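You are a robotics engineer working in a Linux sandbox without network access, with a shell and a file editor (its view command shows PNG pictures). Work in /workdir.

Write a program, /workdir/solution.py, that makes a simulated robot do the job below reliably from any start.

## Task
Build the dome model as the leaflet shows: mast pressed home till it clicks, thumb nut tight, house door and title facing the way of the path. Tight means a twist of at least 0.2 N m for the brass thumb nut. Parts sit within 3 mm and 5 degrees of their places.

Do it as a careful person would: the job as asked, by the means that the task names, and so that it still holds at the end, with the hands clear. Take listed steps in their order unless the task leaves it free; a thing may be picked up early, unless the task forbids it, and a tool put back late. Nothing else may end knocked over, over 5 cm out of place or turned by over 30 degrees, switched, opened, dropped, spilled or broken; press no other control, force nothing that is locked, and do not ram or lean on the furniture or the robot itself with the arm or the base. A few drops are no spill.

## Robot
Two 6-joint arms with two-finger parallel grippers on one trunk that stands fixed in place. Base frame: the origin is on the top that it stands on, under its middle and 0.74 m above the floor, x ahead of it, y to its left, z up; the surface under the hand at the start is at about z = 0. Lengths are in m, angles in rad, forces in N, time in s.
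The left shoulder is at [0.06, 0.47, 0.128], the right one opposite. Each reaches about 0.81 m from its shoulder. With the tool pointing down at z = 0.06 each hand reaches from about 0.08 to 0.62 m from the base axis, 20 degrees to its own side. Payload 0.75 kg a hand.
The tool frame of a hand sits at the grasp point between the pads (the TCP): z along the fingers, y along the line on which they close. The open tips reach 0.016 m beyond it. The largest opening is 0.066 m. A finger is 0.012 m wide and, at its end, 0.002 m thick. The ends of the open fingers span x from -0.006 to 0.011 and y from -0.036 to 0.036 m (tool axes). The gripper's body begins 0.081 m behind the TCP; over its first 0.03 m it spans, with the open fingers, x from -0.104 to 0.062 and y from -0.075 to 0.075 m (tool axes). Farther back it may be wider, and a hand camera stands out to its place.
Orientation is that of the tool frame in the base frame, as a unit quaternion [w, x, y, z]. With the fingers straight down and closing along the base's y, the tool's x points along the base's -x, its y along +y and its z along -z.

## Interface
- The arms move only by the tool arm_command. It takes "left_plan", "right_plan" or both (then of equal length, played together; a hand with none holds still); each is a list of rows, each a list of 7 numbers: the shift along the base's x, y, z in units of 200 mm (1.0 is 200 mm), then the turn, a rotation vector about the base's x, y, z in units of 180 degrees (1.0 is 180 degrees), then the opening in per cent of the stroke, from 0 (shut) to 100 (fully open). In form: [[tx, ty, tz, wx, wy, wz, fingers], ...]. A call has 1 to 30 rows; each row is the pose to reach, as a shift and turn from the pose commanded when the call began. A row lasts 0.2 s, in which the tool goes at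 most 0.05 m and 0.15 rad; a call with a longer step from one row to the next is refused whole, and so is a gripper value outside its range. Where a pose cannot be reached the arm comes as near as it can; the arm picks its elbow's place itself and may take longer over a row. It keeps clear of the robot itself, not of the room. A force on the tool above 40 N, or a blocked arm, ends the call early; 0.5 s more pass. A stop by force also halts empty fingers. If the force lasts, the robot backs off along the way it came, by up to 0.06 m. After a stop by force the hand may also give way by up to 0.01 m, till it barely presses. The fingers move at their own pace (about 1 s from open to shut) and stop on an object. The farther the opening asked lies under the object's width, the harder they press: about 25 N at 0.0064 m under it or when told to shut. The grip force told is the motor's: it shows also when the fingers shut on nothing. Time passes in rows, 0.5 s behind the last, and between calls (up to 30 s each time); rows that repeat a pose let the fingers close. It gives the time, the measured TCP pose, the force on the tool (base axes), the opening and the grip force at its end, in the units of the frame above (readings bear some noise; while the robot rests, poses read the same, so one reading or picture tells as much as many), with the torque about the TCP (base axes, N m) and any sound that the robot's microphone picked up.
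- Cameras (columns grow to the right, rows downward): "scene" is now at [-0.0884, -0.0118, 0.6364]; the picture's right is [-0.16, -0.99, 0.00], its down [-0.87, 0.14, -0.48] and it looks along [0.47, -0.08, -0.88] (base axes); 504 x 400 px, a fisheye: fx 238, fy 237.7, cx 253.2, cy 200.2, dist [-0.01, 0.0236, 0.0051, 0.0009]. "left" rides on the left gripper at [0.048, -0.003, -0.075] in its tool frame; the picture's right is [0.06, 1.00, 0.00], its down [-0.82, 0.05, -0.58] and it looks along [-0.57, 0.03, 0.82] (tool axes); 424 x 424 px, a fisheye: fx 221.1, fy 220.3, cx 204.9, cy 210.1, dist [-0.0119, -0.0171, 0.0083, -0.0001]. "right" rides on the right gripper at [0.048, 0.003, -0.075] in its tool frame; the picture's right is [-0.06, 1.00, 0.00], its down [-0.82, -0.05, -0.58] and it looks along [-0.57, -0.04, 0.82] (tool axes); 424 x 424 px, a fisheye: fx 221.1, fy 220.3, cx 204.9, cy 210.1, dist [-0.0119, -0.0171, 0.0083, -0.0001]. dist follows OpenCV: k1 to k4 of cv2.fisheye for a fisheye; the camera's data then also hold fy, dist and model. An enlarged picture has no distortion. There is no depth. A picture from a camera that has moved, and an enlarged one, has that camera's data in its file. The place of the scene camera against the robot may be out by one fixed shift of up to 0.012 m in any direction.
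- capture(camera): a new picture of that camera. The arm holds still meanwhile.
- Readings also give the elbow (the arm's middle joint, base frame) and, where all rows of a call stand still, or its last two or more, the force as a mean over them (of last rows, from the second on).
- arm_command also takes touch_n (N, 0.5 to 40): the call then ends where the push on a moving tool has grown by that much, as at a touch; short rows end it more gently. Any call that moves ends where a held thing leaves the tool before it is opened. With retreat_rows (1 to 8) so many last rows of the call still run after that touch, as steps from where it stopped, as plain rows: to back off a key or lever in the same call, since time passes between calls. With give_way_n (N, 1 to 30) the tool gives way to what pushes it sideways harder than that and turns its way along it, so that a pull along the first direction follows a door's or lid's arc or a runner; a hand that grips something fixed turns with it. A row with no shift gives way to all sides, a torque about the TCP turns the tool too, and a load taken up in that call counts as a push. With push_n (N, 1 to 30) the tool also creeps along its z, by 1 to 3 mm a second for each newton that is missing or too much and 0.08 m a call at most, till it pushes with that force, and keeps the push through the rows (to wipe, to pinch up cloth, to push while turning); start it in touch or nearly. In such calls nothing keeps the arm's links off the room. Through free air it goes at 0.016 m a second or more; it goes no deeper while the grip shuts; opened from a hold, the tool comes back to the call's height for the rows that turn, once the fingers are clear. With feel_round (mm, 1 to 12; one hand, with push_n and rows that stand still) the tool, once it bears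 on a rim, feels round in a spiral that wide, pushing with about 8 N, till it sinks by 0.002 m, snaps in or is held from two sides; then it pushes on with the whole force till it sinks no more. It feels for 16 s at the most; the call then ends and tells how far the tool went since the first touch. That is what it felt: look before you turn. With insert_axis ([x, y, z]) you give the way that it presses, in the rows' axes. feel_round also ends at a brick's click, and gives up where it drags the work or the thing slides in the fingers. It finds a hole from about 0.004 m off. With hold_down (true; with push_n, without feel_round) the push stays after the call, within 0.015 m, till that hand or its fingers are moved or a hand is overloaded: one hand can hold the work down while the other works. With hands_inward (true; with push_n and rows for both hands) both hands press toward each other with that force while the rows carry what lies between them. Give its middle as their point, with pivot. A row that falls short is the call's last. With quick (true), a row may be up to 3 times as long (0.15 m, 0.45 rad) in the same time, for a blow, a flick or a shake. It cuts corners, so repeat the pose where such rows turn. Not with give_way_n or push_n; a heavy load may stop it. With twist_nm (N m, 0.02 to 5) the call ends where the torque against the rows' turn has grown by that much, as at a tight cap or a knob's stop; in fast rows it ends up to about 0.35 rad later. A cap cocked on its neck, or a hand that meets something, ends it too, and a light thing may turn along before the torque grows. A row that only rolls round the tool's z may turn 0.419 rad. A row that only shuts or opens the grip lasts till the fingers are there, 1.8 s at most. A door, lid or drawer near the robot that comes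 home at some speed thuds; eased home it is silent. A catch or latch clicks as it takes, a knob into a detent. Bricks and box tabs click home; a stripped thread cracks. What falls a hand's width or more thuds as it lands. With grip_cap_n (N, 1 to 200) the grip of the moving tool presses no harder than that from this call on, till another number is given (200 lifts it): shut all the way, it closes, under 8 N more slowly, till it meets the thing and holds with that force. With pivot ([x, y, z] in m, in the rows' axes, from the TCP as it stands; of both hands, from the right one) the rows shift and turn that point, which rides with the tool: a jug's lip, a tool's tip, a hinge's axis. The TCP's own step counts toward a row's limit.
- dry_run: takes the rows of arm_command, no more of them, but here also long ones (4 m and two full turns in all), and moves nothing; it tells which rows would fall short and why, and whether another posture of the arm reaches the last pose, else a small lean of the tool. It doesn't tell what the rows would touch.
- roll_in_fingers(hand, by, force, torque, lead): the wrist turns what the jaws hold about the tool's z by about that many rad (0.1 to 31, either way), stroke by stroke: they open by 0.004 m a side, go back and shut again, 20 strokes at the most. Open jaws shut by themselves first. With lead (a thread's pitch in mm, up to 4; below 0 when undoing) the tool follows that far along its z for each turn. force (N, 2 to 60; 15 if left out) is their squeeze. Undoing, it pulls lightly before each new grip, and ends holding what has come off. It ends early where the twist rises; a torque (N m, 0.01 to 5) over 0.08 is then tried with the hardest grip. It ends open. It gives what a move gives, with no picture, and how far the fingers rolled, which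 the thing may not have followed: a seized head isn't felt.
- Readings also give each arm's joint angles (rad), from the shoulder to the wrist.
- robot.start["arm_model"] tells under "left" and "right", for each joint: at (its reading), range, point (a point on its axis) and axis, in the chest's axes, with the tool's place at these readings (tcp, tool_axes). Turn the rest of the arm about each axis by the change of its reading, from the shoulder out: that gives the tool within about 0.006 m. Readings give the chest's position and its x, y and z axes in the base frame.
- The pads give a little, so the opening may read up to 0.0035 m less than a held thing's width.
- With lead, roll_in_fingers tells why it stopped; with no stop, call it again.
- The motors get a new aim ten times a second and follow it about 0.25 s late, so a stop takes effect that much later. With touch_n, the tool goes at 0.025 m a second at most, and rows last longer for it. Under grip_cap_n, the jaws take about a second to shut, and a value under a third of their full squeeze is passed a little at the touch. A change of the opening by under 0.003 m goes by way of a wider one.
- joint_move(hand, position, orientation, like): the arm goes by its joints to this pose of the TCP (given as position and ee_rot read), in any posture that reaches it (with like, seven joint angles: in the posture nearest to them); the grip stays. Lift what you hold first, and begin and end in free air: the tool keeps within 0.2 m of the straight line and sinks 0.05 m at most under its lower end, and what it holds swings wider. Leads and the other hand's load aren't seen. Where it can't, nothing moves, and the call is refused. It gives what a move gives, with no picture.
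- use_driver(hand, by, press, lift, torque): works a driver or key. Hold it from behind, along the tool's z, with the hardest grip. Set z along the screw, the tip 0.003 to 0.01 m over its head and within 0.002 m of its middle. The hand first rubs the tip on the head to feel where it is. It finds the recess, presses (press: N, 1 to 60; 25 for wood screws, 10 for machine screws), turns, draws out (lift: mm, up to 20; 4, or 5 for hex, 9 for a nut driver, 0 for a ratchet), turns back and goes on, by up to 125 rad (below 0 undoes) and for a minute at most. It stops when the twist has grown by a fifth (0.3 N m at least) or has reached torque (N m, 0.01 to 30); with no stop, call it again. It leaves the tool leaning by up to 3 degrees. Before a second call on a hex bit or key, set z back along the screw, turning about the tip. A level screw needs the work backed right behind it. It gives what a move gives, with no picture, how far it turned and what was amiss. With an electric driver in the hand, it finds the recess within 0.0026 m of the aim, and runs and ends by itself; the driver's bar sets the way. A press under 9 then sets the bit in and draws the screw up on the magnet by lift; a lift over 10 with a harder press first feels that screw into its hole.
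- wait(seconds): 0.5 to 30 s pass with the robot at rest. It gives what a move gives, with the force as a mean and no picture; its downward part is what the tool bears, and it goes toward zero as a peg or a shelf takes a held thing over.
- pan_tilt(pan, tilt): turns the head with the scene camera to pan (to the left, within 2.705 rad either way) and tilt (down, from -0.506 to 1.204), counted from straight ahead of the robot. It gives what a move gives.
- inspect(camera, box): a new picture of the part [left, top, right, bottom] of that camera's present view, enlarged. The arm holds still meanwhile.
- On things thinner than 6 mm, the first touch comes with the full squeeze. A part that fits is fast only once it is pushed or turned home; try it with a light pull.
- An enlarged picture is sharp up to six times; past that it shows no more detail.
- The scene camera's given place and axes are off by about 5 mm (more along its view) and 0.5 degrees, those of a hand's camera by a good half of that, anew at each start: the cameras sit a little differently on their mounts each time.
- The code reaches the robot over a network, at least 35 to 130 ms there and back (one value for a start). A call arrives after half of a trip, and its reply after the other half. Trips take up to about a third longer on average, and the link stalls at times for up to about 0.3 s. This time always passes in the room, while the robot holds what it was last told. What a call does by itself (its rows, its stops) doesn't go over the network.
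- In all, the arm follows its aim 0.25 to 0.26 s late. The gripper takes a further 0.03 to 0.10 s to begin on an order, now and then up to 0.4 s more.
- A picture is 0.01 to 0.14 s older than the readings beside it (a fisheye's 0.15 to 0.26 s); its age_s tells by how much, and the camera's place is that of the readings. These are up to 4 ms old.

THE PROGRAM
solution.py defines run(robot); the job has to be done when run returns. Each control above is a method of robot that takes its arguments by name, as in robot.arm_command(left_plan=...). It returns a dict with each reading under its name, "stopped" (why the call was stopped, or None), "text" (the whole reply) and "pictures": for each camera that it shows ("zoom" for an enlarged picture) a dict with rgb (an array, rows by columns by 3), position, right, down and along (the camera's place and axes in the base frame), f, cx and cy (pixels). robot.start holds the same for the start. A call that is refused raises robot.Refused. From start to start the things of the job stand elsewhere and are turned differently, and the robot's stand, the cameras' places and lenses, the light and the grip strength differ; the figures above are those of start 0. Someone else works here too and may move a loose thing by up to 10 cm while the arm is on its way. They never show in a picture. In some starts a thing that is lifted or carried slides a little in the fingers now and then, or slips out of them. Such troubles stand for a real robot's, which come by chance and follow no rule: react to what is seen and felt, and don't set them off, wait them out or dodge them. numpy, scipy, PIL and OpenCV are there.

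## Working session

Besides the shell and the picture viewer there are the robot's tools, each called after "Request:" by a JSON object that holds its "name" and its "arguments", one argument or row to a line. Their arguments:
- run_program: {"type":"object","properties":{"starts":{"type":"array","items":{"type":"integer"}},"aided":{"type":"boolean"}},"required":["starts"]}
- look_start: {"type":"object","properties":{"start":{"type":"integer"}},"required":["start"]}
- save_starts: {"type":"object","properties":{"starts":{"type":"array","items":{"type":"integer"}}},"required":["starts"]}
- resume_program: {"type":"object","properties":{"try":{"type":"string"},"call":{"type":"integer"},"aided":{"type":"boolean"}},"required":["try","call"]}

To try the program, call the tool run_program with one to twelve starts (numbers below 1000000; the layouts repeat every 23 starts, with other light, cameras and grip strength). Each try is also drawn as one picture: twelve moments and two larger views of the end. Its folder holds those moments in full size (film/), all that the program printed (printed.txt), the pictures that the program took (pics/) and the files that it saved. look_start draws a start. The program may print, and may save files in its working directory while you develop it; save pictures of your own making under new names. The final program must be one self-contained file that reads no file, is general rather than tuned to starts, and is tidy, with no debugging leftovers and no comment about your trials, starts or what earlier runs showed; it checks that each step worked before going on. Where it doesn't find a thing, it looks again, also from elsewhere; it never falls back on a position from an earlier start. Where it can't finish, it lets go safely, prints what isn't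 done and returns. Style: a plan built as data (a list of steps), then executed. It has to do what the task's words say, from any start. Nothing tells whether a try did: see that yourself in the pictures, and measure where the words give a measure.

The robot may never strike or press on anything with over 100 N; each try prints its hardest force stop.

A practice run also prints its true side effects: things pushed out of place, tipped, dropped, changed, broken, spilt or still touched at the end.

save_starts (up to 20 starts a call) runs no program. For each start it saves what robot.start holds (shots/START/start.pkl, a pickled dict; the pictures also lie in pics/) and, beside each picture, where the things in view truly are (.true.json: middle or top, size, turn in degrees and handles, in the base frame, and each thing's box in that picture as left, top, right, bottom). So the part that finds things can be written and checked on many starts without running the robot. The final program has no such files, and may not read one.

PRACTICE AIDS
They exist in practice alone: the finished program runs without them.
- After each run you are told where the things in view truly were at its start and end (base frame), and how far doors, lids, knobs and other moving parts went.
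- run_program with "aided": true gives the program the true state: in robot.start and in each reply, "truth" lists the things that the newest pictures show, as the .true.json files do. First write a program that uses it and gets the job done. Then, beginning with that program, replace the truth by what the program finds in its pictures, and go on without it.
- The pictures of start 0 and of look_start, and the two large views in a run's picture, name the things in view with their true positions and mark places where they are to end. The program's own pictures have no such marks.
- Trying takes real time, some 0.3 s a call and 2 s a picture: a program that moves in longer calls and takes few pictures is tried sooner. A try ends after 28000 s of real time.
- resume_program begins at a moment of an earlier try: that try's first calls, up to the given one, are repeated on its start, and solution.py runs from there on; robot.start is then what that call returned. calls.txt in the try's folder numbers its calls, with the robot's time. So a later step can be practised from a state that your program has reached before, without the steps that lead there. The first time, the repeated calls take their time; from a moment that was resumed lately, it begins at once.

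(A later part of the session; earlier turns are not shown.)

```bash
cd /workdir && ls src dev && wc -l src/*.py && cat src/45_arm.py
```

```text
dev:
an1.py
an10.py
an11.py
an12.py
an13.py
an14.py
an15.py
an16.py
an17.py
an18.py
an19.py
an2.py
an20.py
an21.py
an3.py
an4.py
an5.py
an6.py
an7.py
an8.py
an9.py
base0.py
base1.py
base2.py
bd.py
c_board.py
c_board2.py
c_finger.py
c_finger2.py
c_finger3.py
c_nut.py
c_parts.py
c_parts2.py
c_rack.py
cr.py
debug.py
e1.py
e10.py
e11.py
e2.py
e3.py
e4.py
e5.py
e6.py
e7.py
e8.py
e9.py
ed.py
kit.py
lg.py
mk.sh
mont.py
old_handover.py.txt
ortho.py
p7.sh
res.py
selfcol.pkl
sh.py
st.py
state.py
t1.py
t10.py
t11.py
t2.py
t3.py
t4.py
t5.py
t6.py
t7.py
t8.py
t9.py
tr.py

src:
10_geometry.py
20_shapes.py
25_parts.py
27_kinds.py
30_fit.py
35_find.py
40_kinematics.py
45_arm.py
50_rig.py
60_plan.py
70_work.py
80_steps.py
   120 src/10_geometry.py
    92 src/20_shapes.py
   123 src/25_parts.py
    94 src/27_kinds.py
   256 src/30_fit.py
   118 src/35_find.py
    79 src/40_kinematics.py
   242 src/45_arm.py
   250 src/50_rig.py
   282 src/60_plan.py
   380 src/70_work.py
    30 src/80_steps.py
  2066 total


STROKE = 66 * MM
PAD = np.array([2.8, 0, 11]) * MM
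FINGERS, PALM = {side: Shape(finger_faces(side)) for side in (1, -1)}, Shape(palm_faces())
ROW_UNITS = np.array([0.2, 0.2, 0.2, np.pi, np.pi, np.pi])
PLAY = spread(0.8, 0.5, 0.3, 0.15)
SLACK = np.array([0, 16, 15, 0, 6, 0]) * 1e-3
RUN_UP = (0, 0.25, 0.5, 0.7, 0.84, 0.94, 1)


class Trouble(Exception):
    """A step went wrong in a way that looking again and trying afresh may mend."""


class Camera:
    def __init__(self, rig, name, hand=None):
        picture = rig.robot.start["pictures"][name]
        self.rig, self.name, self.eye = rig, name, Body(name + " camera", T=camera_reading(picture))
        if hand:
            self.eye.T, self.eye.parent = inv(tool_reading(rig.robot.start, name)) @ self.eye.T, hand
        self.lens = View(picture, self.eye)

    def whole(self):
        return View(self.rig.call("capture", camera=self.name)["pictures"][self.name], self.eye)

    def close_up(self, points):
        """An enlarged picture of these points, or None if they are out of view."""
        pixels, size = self.lens.pixels(points), self.lens.size
        middle = (pixels.min(0) + pixels.max(0)) / 2
        if not self.lens.inside(middle, 10):
            return None
        half = np.clip(np.ptp(pixels, axis=0).max() / 2, size[0] / 12, 130)
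        middle = np.clip(middle, half, size - half)
        box = [int(x) for x in (*(middle - half), *(middle + half))]
        return View(self.rig.call("inspect", camera=self.name, box=box)["pictures"]["zoom"], self.eye)


class Arm:
    """One arm: where its hand truly is, and how to bring it to a pose in spite of soft, sticky joints.

    The true pose differs from the reading by a shift of the base, an offset in each joint and some play in the
    hand. These fifteen errors are learnt from the pictures.
    """

    def __init__(self, rig, side):
        start = rig.robot.start
        self.rig, self.side = rig, side
        self.link = Linkage(start["arm_model"][side], np.array(start["chest position"]))
        self.hand = Body(side + " hand", PALM)
        self.fingers = {s: Body("finger", shape, parent=self.hand) for s, shape in FINGERS.items()}
        self.camera = Camera(rig, side, self.hand)
        self.errors = np.zeros(15)
        self.cov = block_diag(np.diag([10, 10, 3]) ** 2 * MM ** 2, np.diag([1.5, 1, 1, 3, 2, 3]) ** 2 * DEG ** 2, PLAY)
        self.opening, self.held, self.grasp = STROKE, None, None
        self.aimed, self.adrift = tool_reading(start, side), True
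        self.read(start)

    def read(self, reply):
        """Takes the readings; the tool's position is told more finely than the joints, so it refines them."""
        q = np.array(reply[self.side + "_joint angles"])[JOINTS]
        T, J = self.link.jacobian(q)
        miss = reply[self.side + "_position"] - T[:3, 3]
        self.q = q + J[:3].T @ np.linalg.solve(J[:3] @ J[:3].T + 0.01 * np.eye(3), miss)
        self.gap = reply[self.side + "_finger_gap"]
        self.hand.T = self.pose_at(self.q)
        for side, finger in self.fingers.items():
            finger.T = shift(0, side * self.gap / 2)

    def pose_at(self, q):
        return shift(*self.errors[:3]) @ self.link.forward(q + self.errors[3:9]) @ nudge(self.errors[9:])

    def angles_for(self, T):
        """The joint readings at which the hand is truly at this pose, or at each of these."""
        return self.link.inverse(shift(*-self.errors[:3]) @ T @ inv(nudge(self.errors[9:]))) - self.errors[3:9]

    def _slopes(self):
        T, J = self.link.jacobian(self.q + self.errors[3:9])
        return np.c_[block_diag(T[:3, :3].T, T[:3, :3].T) @ np.c_[np.eye(6, 3), J], np.eye(6)]

    def doubt(self):
        slopes = self._slopes()
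        return slopes @ self.cov @ slopes.T

    def learn(self, left):
        """Takes in the hand's pose as a fit has set it; left is the covariance that the fit leaves."""
        seen, before = self.hand.T, self.doubt()
        gain = self.cov @ self._slopes().T @ np.linalg.inv(before)
        self.errors += gain @ six_of(inv(self.pose_at(self.q)) @ seen)
        self.errors[9:] = six_of(nudge(self.errors[9:]) @ inv(self.pose_at(self.q)) @ seen)
        self.cov -= gain @ (before - left) @ gain.T
        self.cov[9:, 9:] += 0.3 * PLAY

    def forget_play(self):
        self.errors[9:] = 0
        self.cov = block_diag(self.cov[:9, :9] + np.diag([0.3 * MM] * 3 + [0.05 * DEG] * 6) ** 2, PLAY)
        self.hand.T = self.pose_at(self.q)

    def rows(self, shifts):
        return {self.side + "_plan": [[*(six / ROW_UNITS).tolist(), 100 * self.opening / STROKE] for six in shifts]}

    def send(self, shifts, strict=True):
        """One call with a row for each of these shifts and turns, which count from the present aim."""
        reply = self.rig.call("arm_command", **self.rows(shifts))
        short = "out of reach" in reply["text"]
        self.aimed, self.adrift = moved_by(self.aimed, shifts[-1]), self.adrift or short or bool(reply["stopped"])
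        if reply["stopped"] or short and strict:
            raise Trouble(f"the {self.side} arm was stopped: {reply['stopped'] or 'out of reach'}")
        return reply

    def barred(self, poses):
        """Asks the robot which of these poses it would refuse, coming to them in turn from well in front."""
        ends = self.angles_for(np.array(poses))
        corners, shifts = [self.q, np.r_[ends[0, 0], 0.2, 1.2, 0, 1.6, ends[0, 5]], ends[0]], [np.zeros(6)]
        for q in [*np.linspace(*corners[:2], 9)[1:], *np.linspace(*corners[1:], 5)[1:-1], *ends]:
            six = gap_between(self.aimed, self.link.forward(q))
            turns = [six[3:] + 2 * np.pi * k * unit(six[3:]) for k in (-1, 0, 1)]
            shifts.append(np.r_[six[:3], min(turns, key=lambda turn: norm(turn - shifts[-1][3:]))])
        short = re.search(r"fall short: row ([\d, ]+)", self.rig.call("dry_run", **self.rows(shifts[1:]))["text"])
        short = [int(row) for row in short[1].split(",")] if short else []
        return [row in short for row in range(len(shifts) - len(poses), len(shifts))]

    def anchor(self):
        """Sends the arm to where it is, so that its aim is known."""
        self.aimed, self.adrift = self.link.forward(self.q), False
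        x, y, z, w = Rotation.from_matrix(self.aimed[:3, :3]).as_quat().tolist()
        self.rig.call("joint_move", hand=self.side, position=self.aimed[:3, 3].tolist(), orientation=[w, x, y, z],
                      like=np.insert(self.q, 2, 0).tolist())

    @property
    def spin(self):
        """The last joint's angle, counted the way that a nut is tightened."""
        return self.q[5] * (self.link.axes[5] @ self.link.tool[:3, 2])

    def roll(self, angle, sink=0.0):
        """Turns the last joint alone, while the hand sinks by so much; returns the twist that it reads at the end."""
        calls = int(abs(angle) / 3) + 1
        for _ in range(calls):
            shares = np.linspace(0, 1 / calls, int(abs(angle) / calls / 0.4) + 2)[1:, None]
            rows = shares * np.r_[self.aim(-sink * UP)[:3], angle * self.aimed[:3, 2]]
            reply = self.send([*rows, *rows[-1:].repeat(4, 0)])
        return float(reply[self.side + "_moment"][2])

    def follow(self, path, rest=0):
        """Moves through these joint angles, then rests for some rows; each leg makes up for what the last missed."""
        poses = [self.link.forward(q) for q in [self.q, *path]]
        cuts = sorted({0, len(path), *range(len(path) - 3, 3, -10)})
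        for first, last in zip(cuts, cuts[1:]):
            leg = poses[max(first, 1):last + 1] + poses[-1:] * rest * (last == len(path))
            self.send([gap_between(self.link.forward(self.q), T) for T in leg], strict=False)
            miss = gap_between(self.link.forward(self.q), poses[last])
            trace("   leg", miss / U)
            if norm(miss[:3]) > 0.045 or norm(miss[3:]) > 0.14:
                raise Trouble(f"the {self.side} arm fell short")

    def sweep(self, corners, stride=0.035, turn=0.12):
        """Joint angles along straight lines through these, near enough to each other to be rows."""
        path = []
        for q0, q1 in zip(corners, corners[1:]):
            poses = [self.link.forward(q) for q in np.linspace(q0, q1, 7)]
            gaps = 6 * np.linalg.norm([gap_between(a, b).reshape(2, 3) for a, b in zip(poses, poses[1:])], axis=2)
            path += list(np.linspace(q0, q1, int((gaps / (stride, turn)).max()) + 2)[1:])
        return path

    def move(self, goal, stride=0.012, rest=0):
        """Goes to the pose along a straight line."""
        gap = gap_between(self.hand.T, goal)
        count = int(max(norm(gap[:3]) / stride, norm(gap[3:]) / 0.06)) + 1
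        path = self.angles_for(np.array([moved_by(self.hand.T, gap * (i + 1) / count) for i in range(count)]))
        if not (path[:, 2].min() > 0.29 and np.abs(np.diff([self.q, *path], axis=0)).max() < 0.6):
            raise Trouble(f"the {self.side} arm cannot reach along a straight line")
        self.follow(path, rest)

    def rates(self, by, turn=(0, 0, 0)):
        """The changes of the joints for a small true shift and turn of the hand."""
        J = self.link.jacobian(self.q + self.errors[3:9])[1]
        return J.T @ np.linalg.solve(J @ J.T + 2e-5 * np.eye(6), np.r_[by, turn])

    def aim(self, by, turn=(0, 0, 0)):
        """The row for a small true shift and turn; the joints follow a row with no turn in it most evenly."""
        return self.link.jacobian(self.q)[1] @ self.rates(by, turn) * np.repeat([1, norm(turn) > 0], 3)

    def slide(self, by):
        count = int(norm(by) / 0.006) + 1
        self.send(np.linspace(0, self.aim(by), count + 1)[1:])

    def withdraw(self, by, came):
        """Moves by so much after it came in that direction; first the joints that reverse take up their slack."""
        slack = self.link.jacobian(self.q)[1] @ (SLACK * (np.sign(self.rates(by)) - np.sign(self.rates(came))) / 2)
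        self.send(slack + np.linspace(0, 1, int(norm(by) / 0.006) + 3)[:, None] ** 1.5 * self.aim(by))

    def misses(self, goal, points, way):
        """From these points of the hand to where the goal puts them: how far along the way, and each one's rest."""
        misses = apply(goal, points) - apply(self.hand.T, points)
        return misses.mean(0) @ way, misses - np.outer(misses @ way, way)

    def line_up(self, goal, points, way, within, turn_within=1.2 * DEG):
        """Brings these points of the hand onto their lines along the way, at about the goal.

        Friction holds each joint back by the same amount whenever it comes from the same side. So the hand takes
        the same short run-up again and again, each time aimed by what it missed before.
        """
        travel = self.rates(way * 20 * MM)[:3]
        travel = np.where(travel < -2e-3, -1, 1) * np.maximum(np.abs(travel), (0.022, 0, 0.028))
        _, joints, axes = self.link.frames(self.q)
        run_up = np.r_[travel @ np.cross(axes[:3], joints[4] - joints[:3]), 0, 0, 0]
        for attempt in range(9):
            (ahead, aside), turn = self.misses(goal, points, way), gap_between(self.hand.T, goal)[3:]
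            ease, worst = 1 + max(0, attempt - 2) / 5, np.linalg.norm(aside, axis=1).max()
            askew = norm(turn) > turn_within * ease or np.linalg.norm(aside - aside.mean(0), axis=1).max() > 0.7 * within * ease
            trace("   line", round(ahead / MM, 1), aside.ravel() / MM, turn / DEG, "T" * bool(askew))
            if attempt and worst < within * ease and not askew:
                return
            turn *= askew and (attempt > 0 or norm(turn) > 2 * DEG)
            by = aside.mean(0) + (ahead - 3 * MM * (attempt == 0)) * way - cross(turn, self.hand.T[:3, :3] @ np.mean(points, 0))
            top = self.aim(by, turn) - run_up
            self.send([*np.linspace(0, top, int(norm(top[:3]) / 0.01) + 2)[1:], *(top + share * run_up for share in RUN_UP)])

    def creep(self, goal, points, way, beyond=0.0):
        """Goes along the way in small steps to the goal, or so far beyond, unless it is held up; returns what lacks."""
        (ahead, aside), lead = self.misses(goal, points, way), 0.0
        while lead < 4.5 * MM and ahead + beyond > 0.8 * MM:
            step = min(3 * MM, ahead + beyond)
            self.slide(step * way + np.clip(0.5 * aside.mean(0), -0.12 * step, 0.12 * step))
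            before, (ahead, aside) = ahead, self.misses(goal, points, way)
            lead = max(0.0, 0.8 * lead + max(step, 1.5 * MM) - (before - ahead))
            trace("   creep", round(ahead / MM, 1), aside.ravel() / MM, round(lead / MM, 1), self.rig.robot.last[self.side + "_wrist_force"])
        return ahead

    def grip(self, part, grasp):
        self.open_to(0)
        self.grasp = grasp
        trace("shut", part.name, round(self.gap / MM, 1), [0])
        if self.has_lost_hold() or self.gap > grasp.width + 2.5 * MM:
            raise Trouble(f"the fingers have missed the {part.name}")

    def has_lost_hold(self):
        return self.gap < max(MM, 0.9 * self.grasp.width - 4 * MM)

    def open_to(self, gap):
        self.opening = float(np.clip(gap, 0, STROKE))
        self.send([np.zeros(6)] * 3)
```

```bash
cd /workdir && cat src/70_work.py
```

```text
# ---------------------------------------------------------------- the work

NEAR_ENOUGH, STRAIGHT_ENOUGH, TIGHT, TRIES = 3 * MM, 5 * DEG, 0.2, 7
LEAD, SPIN, SLIDE = MM / (2 * np.pi), 2.7, 40 * MM

# For the left hand: position, heading and lean of the poses from which its camera looks; the first is its rest.
LOOKOUTS = [((0.33, 0.4, 0.28), -95, 35), ((0.42, 0.3, 0.27), -30, 10), ((0.22, 0.28, 0.27), -120, 10),
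            ((0.38, 0.1, 0.28), -45, 22), ((0.25, 0.08, 0.3), -140, 10)]


def mm(x=0.0, y=0.0, z=0.0):
    return shift(x * MM, y * MM, z * MM)


def lookout(arm, index):
    (x, y, z), facing, lean = LOOKOUTS[index]
    side = np.sign(arm.link.shoulder[1])
    return shift(x, side * y, z) @ turn_z(side * facing * DEG) @ turn_y((180 - lean) * DEG)


class Builder:
    """The skills that the steps of the plan are made of."""

    def __init__(self, robot):
        self.board, rack, holder = Thing("board", BOARD), Thing("rack", RACK), Thing("holder", HOLDER)
        things = [self.board, Thing("leaflet", LEAFLET), rack, holder,
                  Thing("mast", MAST, parent=holder), Thing("title", TITLE, mm(*HOLDER_TITLE_AT), holder),
                  *(Thing(f"rib {k + 1}", RIB, mm(0, y), rack) for k, y in enumerate(RACK_ROW)),
                  Thing("ring", RING), Thing("house", HOUSE), Thing("hub", HUB), Thing("disc", DISC), Thing("nut", NUT),
                  Thing("red tree", RED_TREE), Thing("green tree 1", GREEN_TREE), Thing("green tree 2", GREEN_TREE)]
        self.things, self.rig = {thing.name: thing for thing in things}, Rig(robot, things)
        self.surveyed, self.tried, self.came_from = False, [], {}
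        self.slid = collections.defaultdict(lambda: np.zeros(3))

    # moving through free air

    def travel(self, arm, goal):
        path = way_to(self.rig, arm, goal)
        arm.forget_play()
        arm.follow(path, rest=2)

    def park(self, arm):
        """Takes the hand to the side, from where its camera watches the board."""
        if norm(gap_between(arm.hand.T, lookout(arm, 0))[:3]) > 0.06:
            arm.opening = 0.0 if arm.held else STROKE
            self.travel(arm, lookout(arm, 0))
        if arm.adrift:
            arm.anchor()

    def back_off(self, arm):
        """Gets a hand clear of the work after some trouble."""
        if arm.held and arm.has_lost_hold():
            arm.held.attach(None)
            arm.held.known, arm.held = False, None
        if room_of(self.rig, [arm.held]).round_load(arm, arm.q) < 0.7 * ROOMY:
            if arm.held:
                arm.withdraw(0.045 * UP, -UP)
            else:
                arm.open_to(max(arm.opening, arm.gap + 14 * MM))
                arm.withdraw(-0.045 * arm.hand.T[:3, 2], -UP)

    # finding things

    def survey(self):
        """Finds everything with the scene camera, and sets all three cameras right against the board."""
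        rig = self.rig
        for arm in rig.arms:
            self.park(arm)
        view = rig.camera.whole()
        if not rig.find(self.board, rig.camera, view, spread(15, 15, 1, 6)):
            raise Trouble("the board is not in view")
        rig.true_up_scene(self.board)
        for thing in rig.things[1:]:
            if thing.parent is None:
                rig.find(thing, rig.camera, view)
        for arm in rig.arms:
            if rig.fit([arm.camera.whole()], rig.stands(), {}, [self.board], reaches=(44, 16, 6, 3), tries=40):
                raise Trouble(f"the {arm.side} camera does not find the board")
        self.surveyed = True

    def look_round(self, part):
        """With the arms out of the way, finds again what is no longer where it was; the part is checked as well."""
        rig = self.rig
        for arm in rig.arms:
            self.park(arm)
        things = [thing for thing in rig.things if thing.parent is None or thing is part]
        things = [thing for thing in things if not (thing.fast or rig.holder_of(thing))]
        view = rig.camera.whole()
        for stands in (True, False):
            lost = [thing for thing in things if (thing.kind in STANDS) == stands and not (thing.known and rig.still_there(thing))]
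            for thing in lost:
                thing.known = False
            for thing in lost:
                if not rig.find(thing, rig.camera, view):
                    thing.known = bool(thing.parent) and thing.parent.known

    def hunt(self, thing):
        """Looks for a thing that the scene camera does not show, with the hands' cameras, from several places."""
        rig = self.rig
        for index, arm in itertools.product(range(len(LOOKOUTS)), rig.arms):
            if index and (arm.held or strain(arm, lookout(arm, index)) == np.inf):
                continue
            self.park(rig.other(arm))
            self.travel(arm, lookout(arm, index))
            view = arm.camera.whole()
            rig.fit([view], rig.stands(), {}, [], reaches=(24, 10, 4))
            if rig.find(thing, arm.camera, view):
                return
        raise Trouble(f"the {thing.name} is nowhere to be seen")

    # picking up

    def close_in(self, part, arm, grasp):
        """Brings the open hand from its stand-off to the part, guided by the cameras, and shuts it."""
        def goal(back):
            return part.world @ grasp.T @ shift(z=-back)

        def look():
            focus = np.vstack([ball(apply(goal(0), PAD), 0.045), ball(part.middle, min(part.kind.radius, 0.05))])
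            self.rig.look(arm, [part], focus)

        look()
        arm.move(goal(0.034), rest=2)
        look()
        arm.line_up(goal(0.02), [PAD], goal(0)[:3, 2], 1.2 * MM, 2 * DEG)
        arm.creep(goal(0), [PAD], goal(0)[:3, 2])
        trace("near", part.name, gap_between(goal(0), arm.hand.T) / U)
        arm.grip(part, grasp)

    def take(self, part, arm, grasp):
        self.tried.append((arm, part.world @ grasp.T))
        self.park(self.rig.other(arm))
        arm.opening = spare_for(grasp.width)
        self.travel(arm, part.world @ grasp.T @ shift(z=-grasp.stand_off))
        self.close_in(part, arm, grasp)
        self.tried.pop()

    def pick_up(self, part, route):
        arm, grasp, *_ = route.next_leg()
        rise = route.rise(route.places[0])
        self.take(part, arm, grasp)
        now = inv(arm.hand.T) @ part.world @ grasp.T @ shift(*PAD)
        centred = pose(swing(now[:3, 1], Y) @ now[:3, :3], now[:3, 3] * (1, 0, 1))
        self.came_from[part], arm.held = Place(part.parent, part.T), part
        part.parent, part.T = arm.hand, centred @ inv(grasp.T @ shift(*PAD))
        arm.withdraw(rise * UP, arm.hand.T[:3, 2])

    # putting in

    def put(self, part, route):
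        """Carries the held part to the next place of its route and lowers it there; returns that place."""
        arm, _, place, like = route.next_leg()
        kind, way = part.kind, -place.base.world[:3, 2] if place.base else -UP
        entry, needed = (kind.entry, [part, place.base]) if place.base else (0, [part])

        def goal(up):
            return shift(*-way * up) @ world_of(place) @ like @ inv(part.T)

        def look():
            focus = np.vstack([ball(point, 0.03) for point in (*apply(world_of(place), kind.marks), part.middle)])
            if arm.has_lost_hold():
                raise Trouble(f"the {part.name} has slipped from the fingers")
            self.rig.look(arm, needed, focus)

        self.tried.append((arm, goal(0)))
        self.park(self.rig.other(arm))
        self.travel(arm, goal(max(route.rise(place), entry + 0.025)))
        if arm.adrift:
            arm.anchor()
        look()
        for attempt in range(3):
            arm.move(goal(entry + 16 * MM), rest=2)
            look()
            marks = apply(inv(goal(0)) @ world_of(place), kind.marks)
            arm.line_up(goal(entry + 6 * MM), marks, way, kind.play if place.base else 3 * MM)
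            self.rig.heard.clear()
            height = arm.creep(goal(0), marks, way, 4 * MM)
            look()
            off, turn = kind.misfit(inv(world_of(place)) @ part.world)
            trace("lowered", part.name, round(height / MM, 1), np.r_[off / MM, turn / DEG])
            if not place.base or off[2] < kind.drive + 2.5 * MM and norm(off[:2]) < 4 * MM:
                self.tried.pop()
                return place
            arm.withdraw(-way * (entry - height + 20 * MM), way)
        raise Trouble(f"the {part.name} does not go in")

    def let_go(self, arm, place):
        part = arm.held
        if part:
            arm.slide(3 * MM * UP)
            part.attach(place.base, world_of(place) if part.fast else None)
            arm.held = None
        arm.open_to(min(spare_for(arm.grasp.width), arm.gap + 14 * MM))
        arm.withdraw(-arm.grasp.stand_off * arm.hand.T[:3, 2], -UP)

    def press_home(self, arm, place):
        mast = self.things["mast"]
        for _ in range(12):
            mast.fast = mast.fast or any(word in sound for sound in self.rig.heard for word in ("snap", "click"))
            if mast.fast:
                return self.let_go(arm, place)
            arm.slide(-3 * MM * UP)
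        raise Trouble("the mast has not clicked")

    def height_of(self, nut, arm, place):
        self.rig.look(arm, [nut, place.base], ball(nut.middle, 0.04))
        off, turn = NUT.misfit(inv(world_of(place)) @ nut.world)
        trace("nut", np.r_[off / MM, turn / DEG], "hand", (inv(world_of(place)) @ arm.hand.T)[:3, 3] / MM)
        return off[2]

    def grip_again(self, nut, arm, place):
        """Lets go of the nut, rolls back and grips it anew; returns the twist that the joint takes by itself."""
        arm.open_to(arm.grasp.width + 12 * MM)
        arm.roll(-SPIN - 0.15 - arm.spin)
        idle = arm.roll(0.25)
        self.height_of(nut, arm, place)
        now, seat = inv(world_of(place)) @ arm.hand.T, inv(world_of(place)) @ nut.world
        upright = pose(swing(now[:3, 2], -UP) @ now[:3, :3], UP * (seat[2, 3] + NUT.pinches[0][0][2] + PAD[2]))
        if norm((now - upright)[:2, 3]) > 2 * MM or abs((now - upright)[2, 3]) > 2.5 * MM:
            arm.withdraw(0.034 * UP, -UP)
            self.close_in(nut, arm, arm.grasp._replace(T=inv(seat) @ upright))
        else:
            arm.grip(nut, arm.grasp)
        return idle

    def wring(self, arm, height, idle):
        """One stroke on the nut, in small steps near its seat; returns the most twist that the fingers gave it."""
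        twists = [0.0]
        while arm.spin < SPIN - 0.1 and sum(twist > TIGHT / 2 for twist in twists) < 8:
            free = height > 0.7 * MM and twists[-1] < TIGHT / 2
            angle = min(1.2 if free else 0.12, SPIN - arm.spin)
            twists.append(abs(arm.roll(angle, angle * LEAD) - idle))
            height -= angle * LEAD
        trace("wring", round(idle, 2), np.array(twists) * 100)
        return max(twists)

    def screw_down(self, arm, place):
        """Turns the nut stroke by stroke, watching it sink, till it has stood well over a tight twist more than once."""
        nut, surplus = self.things["nut"], []
        nut.attach(place.base)
        arm.held, nut.fast, start = None, True, self.height_of(nut, arm, place)
        idle = arm.roll(0.12)
        for stroke in range(24):
            height = self.height_of(nut, arm, place)
            if stroke > 3 and height > max(start, NUT.drive) - 1.2 * MM:
                nut.fast = False
                raise Trouble("the nut does not catch the thread")
            twist = self.wring(arm, height, idle)
            if twist > 1.05 * TIGHT and height < 2 * MM:
                surplus.append(twist - TIGHT)
            if len(surplus) == 5 or len(surplus) > 1 and sum(surplus) > 0.9 * TIGHT:
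                return self.let_go(arm, place)
            idle = self.grip_again(nut, arm, place)
        raise Trouble("the nut does not get tight")

    def check(self, part, place, arm):
        """Looks at the part that the hand has just left; returns whether it sits at the place."""
        self.rig.look(arm, [part], ball(part.middle, part.kind.radius + 0.015), [place.base] * bool(place.base))
        off, turn = part.kind.misfit(inv(world_of(place)) @ part.world)
        trace("check", part.name, np.r_[off / MM, turn / DEG])
        return norm(off) < NEAR_ENOUGH and turn < STRAIGHT_ENOUGH

    # whole steps

    def places_for(self, step):
        """The step's free seats, the one that is farthest for the nearer arm first, and its waiting places."""
        part, base = self.things[step.part], self.things[step.base]
        taken = [thing.at for thing in self.rig.riders(base) if thing.kind is part.kind and thing is not part]
        free = [Place(base, T) for T in step.seats if all(norm((base.world @ T)[:3, 3] - at) > 0.02 for at in taken)]
        shoulder = min((arm.link.shoulder for arm in self.rig.arms), key=lambda point: norm(point - part.at))
        return sorted(free, key=lambda place: -norm(world_of(place)[:3, 3] - shoulder)) + [Place(base, T) for T in step.waits]

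    def best_slide(self, step):
        """The stand, its shift, the arm and the grasp of the slide that opens the best route for the step's part."""
        part, options = self.things[step.part], []

        def cost_after(stand, by):
            load = {thing: thing.T for thing in self.rig.known() if not thing.parent and stand.bears(thing.middle)}
            for thing, T in load.items():
                thing.T = shift(*by) @ T
            seat, *sockets = self.places_for(step)
            cost = Route(self.rig, part, seat, sockets).best()[0]
            for thing, T in load.items():
                thing.T = T
            return cost

        if cost_after(self.board, 0 * UP) < np.inf:
            return None
        for stand, length, angle in itertools.product(self.rig.stands(), (0.6 * SLIDE, 0.8 * SLIDE, SLIDE), np.arange(0, 360, 22.5)):
            by = length * (stand.world @ turn_z(angle * DEG))[:3, 0]
            if (stand is self.board or stand.bears(part.middle)) and norm(self.slid[stand] + by) < SLIDE + MM:
                cost, arm, grasp = hold_for_sliding(self.rig, stand, by)
                if arm:
                    options.append((0.3 * cost + 2 * length / SLIDE + cost_after(stand, by), stand, by, arm, grasp))
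        trace("slides", [(round(o[0], 1), o[1].name, o[2] / MM, o[3].side) for o in sorted(options, key=FIRST)[:3]])
        return next((option[1:] for option in sorted(options, key=FIRST) if option[0] < np.inf), None)

    def make_room(self, step):
        """Where no route is open, slides the board or the part's stand by a few centimetres; tells whether it did."""
        slide = self.best_slide(step)
        if slide:
            stand, by, arm, grasp = slide
            self.take(stand, arm, grasp)
            start = arm.hand.T
            self.slid[stand] += by
            for _ in range(2):
                arm.move(shift(*by) @ start, stride=0.005, rest=2)
            stand.T = shift(*(arm.hand.T - start)[:2, 3]) @ stand.T
            arm.slide(-6 * MM * unit(by))
            self.let_go(arm, None)
        return bool(slide)

    def fit_part(self, step, shunned):
        """Takes the step's part to its seat, by way of other places where one grasp will not do."""
        part = self.things[step.part]
        for thing in (self.things[step.base], part):
            if not thing.known:
                self.hunt(thing.chain()[-1])
        seat, *sockets = self.places_for(step)
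        for _ in range(5):
            if part.parent is None:
                part.settle()
            for arm in self.rig.arms:
                if not arm.held:
                    self.park(arm)
            back = [self.came_from[part]] if self.rig.holder_of(part) else []
            route = Route(self.rig, part, seat, sockets + back, shunned)
            if part.fast:
                (arm, grasp, *_), place = route.next_leg(), seat
                self.take(part, arm, grasp)
            else:
                if not self.rig.holder_of(part):
                    self.pick_up(part, route)
                arm, place = self.rig.holder_of(part), self.put(part, route)
            (step.finish if place is seat else Builder.let_go)(self, arm, place)
            if self.check(part, place, arm) and place is seat:
                return
        raise Trouble(f"the {part.name} does not sit in its place")

    def carry_out(self, step):
        """Does one step, looking afresh after each trouble; returns the last trouble if the step stays undone."""
        reason = None
        self.tried.clear()
        for attempt in range(TRIES):
            try:
                for arm in self.rig.arms * bool(attempt):
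                    self.back_off(arm)
                if not self.surveyed:
                    self.survey()
                elif attempt:
                    self.look_round(self.things[step.part])
                if isinstance(reason, NoRoute) and self.make_room(step):
                    self.look_round(self.things[step.part])
                return self.fit_part(step, self.tried[1:] if attempt < TRIES - 2 else [])
            except Trouble as trouble:
                trace("TROUBLE", trouble)
                reason = trouble
        return reason

    def put_aside(self, arm):
        """Sets the held part down where it came from, or else lowers it onto whatever is under it."""
        part = arm.held
        try:
            place = self.put(part, Route(self.rig, part, self.came_from[part]))
        except Trouble:
            place = Place(None, part.world)
            arm.creep(shift(z=-apply(part.world, part.shape.points)[:, 2].min()) @ arm.hand.T, [PAD], -UP)
        self.let_go(arm, place)

    def clear_hands(self):
        """Puts back whatever is still held and takes both hands away from the work."""
        for arm in self.rig.arms:
            with contextlib.suppress(Trouble):
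                self.back_off(arm)
                if arm.held:
                    self.put_aside(arm)
            with contextlib.suppress(Trouble):
                self.park(arm)
```

```bash
cd /workdir && cat src/60_plan.py src/80_steps.py
```

```text
# ---------------------------------------------------------------- choosing grasps and ways

Grasp = collections.namedtuple("Grasp", "T width stand_off cost")
Place = collections.namedtuple("Place", "base T")

TIP_CLOUD = FINGERS[1].cloud(4 * MM)[FINGERS[1].cloud(4 * MM)[:, 2] > -35 * MM]
KNUCKLE_CLOUD = FINGERS[1].cloud(9 * MM)[FINGERS[1].cloud(9 * MM)[:, 2] <= -35 * MM]
JOINT_RANGE = np.array([(-2.6, 2.6), (-1.7, 1.12), (0.6, 2.95), (-2.2, 2.2), (0.3, 2.07), (-2.9, 2.9)])
JOINT_EASE = np.array([(-2.0, 2.0), (-1.5, 0.95), (0.85, 2.7), (-1.2, 1.2), (0.6, 1.95), (-2.6, 2.6)])
PALM_CORNERS = PALM.points[PALM.points[:, 2] > -0.15]
TOUCHING, ROOMY = 1.5 * MM, 25 * MM


def spare_for(width):
    """The opening with which the fingers come to a thing of this width."""
    return min(STROKE, 1.15 * width + 14 * MM)


def hand_clouds(gap):
    """Points on the fingertips and on the rest of a hand, in the tool's axes."""
    tips, knuckles = (np.vstack([(points + (0, gap / 2, 0)) * (1, side, 1) for side in (1, -1)])
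                      for points in (TIP_CLOUD, KNUCKLE_CLOUD))
    return tips, np.vstack([knuckles, PALM.cloud(14 * MM)])


def limb_cloud(arm, q):
    """Points on the forearm and the upper half of the upper arm."""
    joints = arm.link.frames(q + arm.errors[3:9])[1] + arm.errors[:3]
    ends = ((joints[1] + joints[2]) / 2, joints[2]), (joints[2], joints[4])
    return np.vstack([np.linspace(a, b, 12) + side for a, b in ends for side in ball(0, 0.035)])


def strain(arm, poses):
    """How awkward each of these poses is for the arm; infinite where it is out of reach."""
    q = arm.angles_for(poses)
    wrist = poses[..., :3, :3] @ arm.link.wrist + poses[..., :3, 3] - arm.link.shoulder
    fine = ((q > JOINT_RANGE[:, 0]) & (q < JOINT_RANGE[:, 1])).all(-1) & (np.linalg.norm(wrist[..., :2], axis=-1) > 0.11)
    beyond = (q - np.clip(q, *JOINT_EASE.T)) / np.abs(JOINT_RANGE - JOINT_EASE).min(1)
    out, post = (poses[..., :3, 3] - arm.link.shoulder)[..., :2], -arm.link.shoulder[:2]
    round_post = np.maximum(0, 1 - np.abs(unit(out) @ (post[1], -post[0])) / 0.14) * ((out - post) @ post > 0)
    return np.where(fine, (beyond ** 2).sum(-1) + 0.02 * q[..., 5] ** 2 + 8 * round_post ** 2, np.inf)


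def body_cost(arm, hand, grasp, rise):
    """The cost of a pose near the robot's post or the arm's own foot, where the robot keeps its distance."""
    poses = [shift(z=rise) @ hand, hand @ shift(z=-grasp.stand_off), hand]
    points = np.vstack([apply(T, np.vstack(hand_clouds(STROKE))) for T in poses])
    for centre, wary in ((arm.link.shoulder, 0.16), (np.zeros(3), 0.09)):
        if np.linalg.norm((points - centre)[:, :2], axis=1).min() < wary:
            inward = unit((centre - hand[:3, 3]) * (1, 1, 0))
            barred = arm.barred(poses + [shift(*inward * step * MM) @ hand for step in (6, 12, 18)])
            return np.inf if any(barred[:-2]) else barred[-2] + 0.5 * barred[-1]
    return 0.0


@functools.cache
def grasps_of(kind):
    """The tool's poses on a part, but for those that its likenesses add."""
    grasps, room, tips = [], Room([kind.shape.cloud(2 * MM)], floor=False), np.array([(-2, 0, 16), (8, 0, 16)]) * MM
    for rank, (point, axis, width) in enumerate(kind.pinches):
        straight = unit(cross(axis, cross(axis, UP)))
        for angle in (0, *(side * a for a in (10, 20, 30, 45, 60, 75, 90, 110, 135) for side in (1, -1))):
            z = rot(axis * angle * DEG) @ straight
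            for y in (axis, -axis):
                T = pose(np.c_[cross(y, z), y, z], point) @ shift(*-PAD * (kind is not NUT, 1, 1))
                for rest in kind.rests:
                    down = -(rest @ T)[2, 2]
                    if down > 0.45 and abs((rest @ T)[2, 1]) < 0.2:
                        T = T @ shift(z=min(0, apply(rest @ T, tips)[:, 2].min() - 1.3 * MM) / down)
                if all(room.round_hand(T @ shift(z=-back), spare_for(width)) > 2 * MM for back in (0, 0.015, 0.03)):
                    grasps.append(Grasp(T, width, kind.stand_off, 0.25 * rank + 0.4 * (kind is RIB and T[0, 0] < 0)))
    return grasps


class Room:
    """Things to keep clear of, as points on their surfaces."""

    def __init__(self, clouds, floor=True):
        self.tree, self.floor = cKDTree(np.vstack(clouds), balanced_tree=False, compact_nodes=False), floor

    def round(self, points, most=ROOMY):
        """How near these points come to anything, up to most."""
        nearest = min(most, self.tree.query(points, distance_upper_bound=most)[0].min())
        return min(nearest, points[:, 2].min() + TOUCHING) if self.floor else nearest

    def round_hand(self, T, gap, most=10 * MM):
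        tips, bulk = hand_clouds(gap)
        return min(self.round(apply(T, tips), most), self.round(apply(T, bulk), most + 8 * MM) - 8 * MM)

    def round_arm(self, arm, q, gap, most=10 * MM):
        limbs = self.round(limb_cloud(arm, q), most + 15 * MM) - 15 * MM
        return min(limbs, self.round_hand(arm.pose_at(q), gap, most))

    def round_load(self, arm, q):
        """The room round the arm at these joint angles and round what it holds."""
        if not arm.held:
            return self.round_arm(arm, q, max(arm.gap, arm.opening), ROOMY)
        load = apply(arm.pose_at(q) @ arm.held.T, arm.held.shape.cloud(5 * MM))
        return min(self.round_arm(arm, q, arm.gap, ROOMY), self.round(load))


def room_of(rig, without, arms=()):
    """The known things, the low clutter in line with the leaflet, the robot's stand and these arms."""
    clouds = [apply(thing.world, thing.shape.cloud()) for thing in rig.known() if thing not in without]
    clouds.append(rig.stand.shape.cloud(8 * MM))
    for leaflet in (thing for thing in rig.known() if thing.kind is LEAFLET):
        clouds.append(apply(leaflet.world, np.mgrid[0.06:0.2:0.01, -0.55:0.55:0.01, 0.04:0.041].reshape(3, -1).T))
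    if not all(thing.known for thing in rig.things if thing.kind in STANDS):
        clouds.append(np.mgrid[0.1:0.7:0.01, -0.6:0.6:0.01, 0.15:0.151].reshape(3, -1).T)
    for arm in arms:
        clouds += [apply(arm.hand.T, np.vstack(hand_clouds(arm.gap))), limb_cloud(arm, arm.q)]
    return Room(clouds)


def way_to(rig, arm, goal):
    """Joint angles through which the arm and its load get to the goal with room to spare."""
    room, end, rng = room_of(rig, [arm.held], [rig.other(arm)]), arm.angles_for(goal), np.random.default_rng(0)
    if np.isnan(end).any():
        raise Trouble(f"the {arm.side} arm cannot reach")
    ends = [(arm.pose_at(q)[:3, 3], 0.75 * room.round_load(arm, q) - MM) for q in (arm.q, end)]
    low, high = np.minimum.reduce([arm.q, end, JOINT_EASE[:, 0]]), np.maximum.reduce([arm.q, end, JOINT_EASE[:, 1]])

    def is_clear(q):
        at = arm.pose_at(q)[:3, 3]
        return room.round_load(arm, q) >= min(0.95 * ROOMY, *(least + 0.2 * norm(at - place) for place, least in ends))

    back = np.array([0, -1, 0, 0, 1, 0])
    for attempt in range(400):
        if attempt < 36:
            lifts = 0.1 * np.array(sorted(itertools.product(range(6), repeat=2), key=sum)[attempt])
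            vias = [q + lift * back for q, lift in zip((arm.q, end), lifts) if lift]
        else:
            vias = [q + rng.uniform(0, 0.6) * back + rng.normal(size=6) * attempt / 800 for q in (arm.q, end)]
        corners = [arm.q, *(np.clip(q, low, high) for q in vias), end]
        checks = arm.sweep(corners, 0.015, 0.08)
        if all(is_clear(checks[i]) for i in rng.permutation(len(checks))):
            return arm.sweep(corners)
    raise Trouble(f"no clear way for the {arm.side} arm")


class NoRoute(Trouble):
    """No chain of grasps takes a part to its seat."""


def world_of(place):
    return place.T if place.base is None else place.base.world @ place.T


class Route:
    """The cheapest way of taking a part to its seat; where no one grasp will do, it is set down in between.

    sockets are other places in which the part may stand for a while; shunned lists poses at which an arm has failed.
    """

    def __init__(self, rig, part, seat, sockets=(), shunned=()):
        self.rig, self.part, self.shunned, self.room = rig, part, shunned, room_of(rig, [part])
        self.likes = np.array(part.kind.likes)
        self.places, self.sockets = [Place(part.parent, part.T), seat], list(sockets)

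    def rise(self, place):
        """How far the part has to go up from this place to be free of everything."""
        points, heights = apply(world_of(place), self.part.shape.cloud(5 * MM)), np.arange(0.03, 0.16, 0.01)
        return next((z for z in heights if self.room.round(points + z * UP) > 0.7 * ROOMY), heights[-1])

    def table_places(self, rests):
        """Free places on the table between the arms, for these ways of resting."""
        kind, spots = self.part.kind, []
        grid = np.mgrid[0.06:0.52:0.02, -0.3:0.31:0.02, 0.015:0.016].reshape(3, -1).T
        free = self.room.tree.query(grid)[0] - kind.radius
        far = np.max([np.linalg.norm(grid - arm.link.shoulder, axis=1) for arm in self.rig.arms], axis=0)
        for i in np.argsort(far - 3 * np.minimum(free, 0.04)):
            if free[i] > 0.012 and len(spots) < 10 and all(norm(grid[i] - spot) > 0.07 for spot in spots):
                spots.append(grid[i])
        return [Place(None, shift(*spot[:2]) @ turn_z(yaw) @ rest)
                for rest in rests for spot in spots for yaw in kind.yaws(rest, 30)]

    def reach_costs(self, place, holds):
        """For each hold and likeness, the cost of the hand's pose at this place, as far as the arm alone goes."""
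        rise, costs = self.rise(place) if place.base else 0.04, []
        for arm, group in itertools.groupby(holds, key=lambda hold: hold[0]):
            hands = world_of(place) @ self.likes @ np.array([grasp.T for _, grasp in group])[:, None]
            fine = (hands[..., 2, 2] < 0) & ((hands[..., 2, :3] @ PALM_CORNERS.T).min(-1) + hands[..., 2, 3] > 0.012)
            if self.part.kind is NUT and place.base:
                fine &= hands[..., 2, 2] < -0.995
            for T in (T for other, T in self.shunned if other is arm):
                fine &= np.abs((hands - T)[..., :3, :] * (1, 1, 1, 20)).max((-1, -2)) > 0.3
            cost, hands = np.full(fine.shape, np.inf), hands[fine]
            cost[fine] = strain(arm, np.array([hands, hands @ shift(z=-self.part.kind.stand_off), shift(z=rise) @ hands])).max(0)
            cost[fine] += (np.arccos(np.minimum(-hands[:, 2, 2], 1)) / (55 * DEG)) ** 2
            costs.append(cost)
        return np.concatenate(costs), rise

    def room_cost(self, arm, hand, grasp, rise):
        """The cost of what is near as the open hand comes to this pose and goes straight up from it."""
        gap = spare_for(grasp.width)
        least = self.room.round_arm(arm, arm.angles_for(hand), gap)
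        for T in [hand @ shift(z=-grasp.stand_off * k / 3) for k in (1, 2, 3)] + [shift(z=z) @ hand for z in (0.015, rise / 2, rise)]:
            least = min(least, self.room.round_hand(T, gap))
            if least < TOUCHING:
                return np.inf
        return 1.5 * (1 - least / (10 * MM)) ** 2

    def search(self, places, holds, held):
        """The cost of the best route, and its steps as indices of place, hold and likeness.

        The slow checks are made only on the steps of the route that leads so far.
        """
        costs, rises = zip(*(self.reach_costs(place, holds) for place in places))
        costs, checks = np.array(costs), collections.defaultdict(lambda: [body_cost, self.room_cost])
        if held:
            costs[0], costs[0, -1, 0], checks[0, len(holds) - 1, 0] = np.inf, 0, []
        tolls = np.array([0, 0] + [2 + (place.base is None) for place in places[2:]])
        own, best = np.array([grasp.cost for _, grasp in holds]), costs.min(2)
        while True:
            total, steps = cheapest(best, own, tolls)
            steps = [(p, h, int(costs[p, h].argmin())) for p, h in steps]
            due = max((len(checks[step]) for step in steps), default=0)
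            if not due:
                return total, steps
            for p, h, k in (step for step in steps if len(checks[step]) == due):
                arm, grasp = holds[h]
                costs[p, h, k] += checks[p, h, k].pop()(arm, world_of(places[p]) @ self.likes[k] @ grasp.T, grasp, rises[p])
                best[p, h] = costs[p, h].min()

    def best(self):
        """The cost of the best route, and for each of its stops the place, the arm, its grasp and the likeness."""
        holder = self.rig.holder_of(self.part)
        holds = [(arm, grasp) for arm in self.rig.arms for grasp in grasps_of(self.part.kind)]
        if holder:
            holds.append((holder, holder.grasp._replace(T=inv(self.part.T), cost=0)))
        places, rests = self.places, self.part.kind.rests
        total, steps = self.search(places, holds, holder)
        for too_dear, sockets, ways in ((4, self.sockets, rests[:1]), (9, [], rests[1:])):
            if total > too_dear:
                places = places + sockets + self.table_places(ways)
                total, steps = self.search(places, holds, holder)
        trace("plan", self.part.name, round(total, 2), [(p, holds[h][0].side[0], h, round(angle_between((world_of(places[p]) @ self.likes[k] @ holds[h][1].T)[:3, 2], -UP) / DEG)) for p, h, k in steps])
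        return total, [(places[p], *holds[h], self.likes[k]) for p, h, k in steps]

    def next_leg(self):
        """The arm and its grasp, the place that it should bring the part to, and the part's likeness there."""
        stops = self.best()[1]
        if not stops:
            raise NoRoute(f"no grasp takes the {self.part.name} to its place")
        (_, arm, grasp, first), (place, _, _, second) = stops[:2]
        return arm, grasp._replace(T=first @ grasp.T), place, second @ inv(first)


def hold_for_sliding(rig, stand, by):
    """The cost, the arm and the grasp for sliding a stand by so much, with the pull in line with its middle."""
    load = [thing for thing in rig.known() if stand.bears(thing.middle)]
    room, outline = room_of(rig, load), apply(stand.world, stand.shape.cloud(5 * MM))
    if any(room.round(outline + share * by + 3 * MM * UP) < 3 * MM for share in (0.5, 1)):
        return np.inf, None, None
    grasps = [grasp._replace(cost=0) for grasp in grasps_of(stand.kind)
              if abs(cross(apply(stand.world @ grasp.T, PAD) - stand.middle, unit(by))[2]) < 20 * MM]
    holds = [(arm, grasp) for arm in rig.arms if not arm.held for grasp in grasps]
    route = Route(rig, stand, Place(None, shift(*by) @ stand.world))
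    total, steps = route.search(route.places, holds, None) if holds else (np.inf, [])
    return (total, *holds[steps[0][1]]) if steps else (np.inf, None, None)


def cheapest(costs, own, tolls):
    """The cheapest chain of holds from place 0 to place 1: its cost and its pairs of place and hold.

    costs has a row for each place and a column for each hold; own is each hold's cost and tolls each place's.
    """
    reach, trail, totals = np.where(np.arange(len(costs)) == 0, 0, np.inf), [], []
    for _ in range(3):
        taking = reach[:, None] + costs
        leaving = taking.min(0) + own + costs
        reach = leaving.min(1) + tolls
        trail.append((taking.argmin(0), leaving.argmin(1)))
        totals.append(reach[1])
    steps, place = [], 1
    for taken_at, left_by in trail[int(np.argmin(totals))::-1] if min(totals) < np.inf else ():
        hold = int(left_by[place])
        steps[:0] = [(int(taken_at[hold]), hold), (place, hold)]
        place = steps[0][0]
    return min(totals), steps


# ---------------------------------------------------------------- the plan, in the leaflet's order

# seats: where on its base the part may end; waits: other sockets in which it may stand on its way there.
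Step = collections.namedtuple("Step", "part base seats finish waits", defaults=[Builder.let_go, ()])

PLAN = [
    Step("house", "board", [mm(*HOUSE_AT)]),
    Step("mast", "board", [mm()], Builder.press_home),
    Step("hub", "mast", [mm(z=112.8)]),
    *(Step(f"rib {k + 1}", "board", [turn_z(angle * DEG) @ mm(RIB_RADIUS) for angle in RIB_ANGLES]) for k in range(8)),
    Step("disc", "mast", [mm(z=131.4)]),
    Step("nut", "mast", [mm(z=138.6)], Builder.screw_down),
    Step("ring", "board", [mm(z=100.4)]),
    Step("red tree", "board", [mm(*RED_TREE_AT)], waits=[mm(*place) for place in GREEN_TREES_AT]),
    *(Step(f"green tree {k}", "board", [mm(*place) for place in GREEN_TREES_AT]) for k in (1, 2)),
    Step("title", "board", [mm(*TITLE_AT)]),
]


def build(builder):
    for done, step in enumerate(PLAN):
        trouble = builder.carry_out(step)
        if trouble:
            print(f"Stopped: {trouble}. Not done: {', '.join(step.part for step in PLAN[done:])}.")
            break
    else:
        print("The dome model is built.")
    builder.clear_hands()
```

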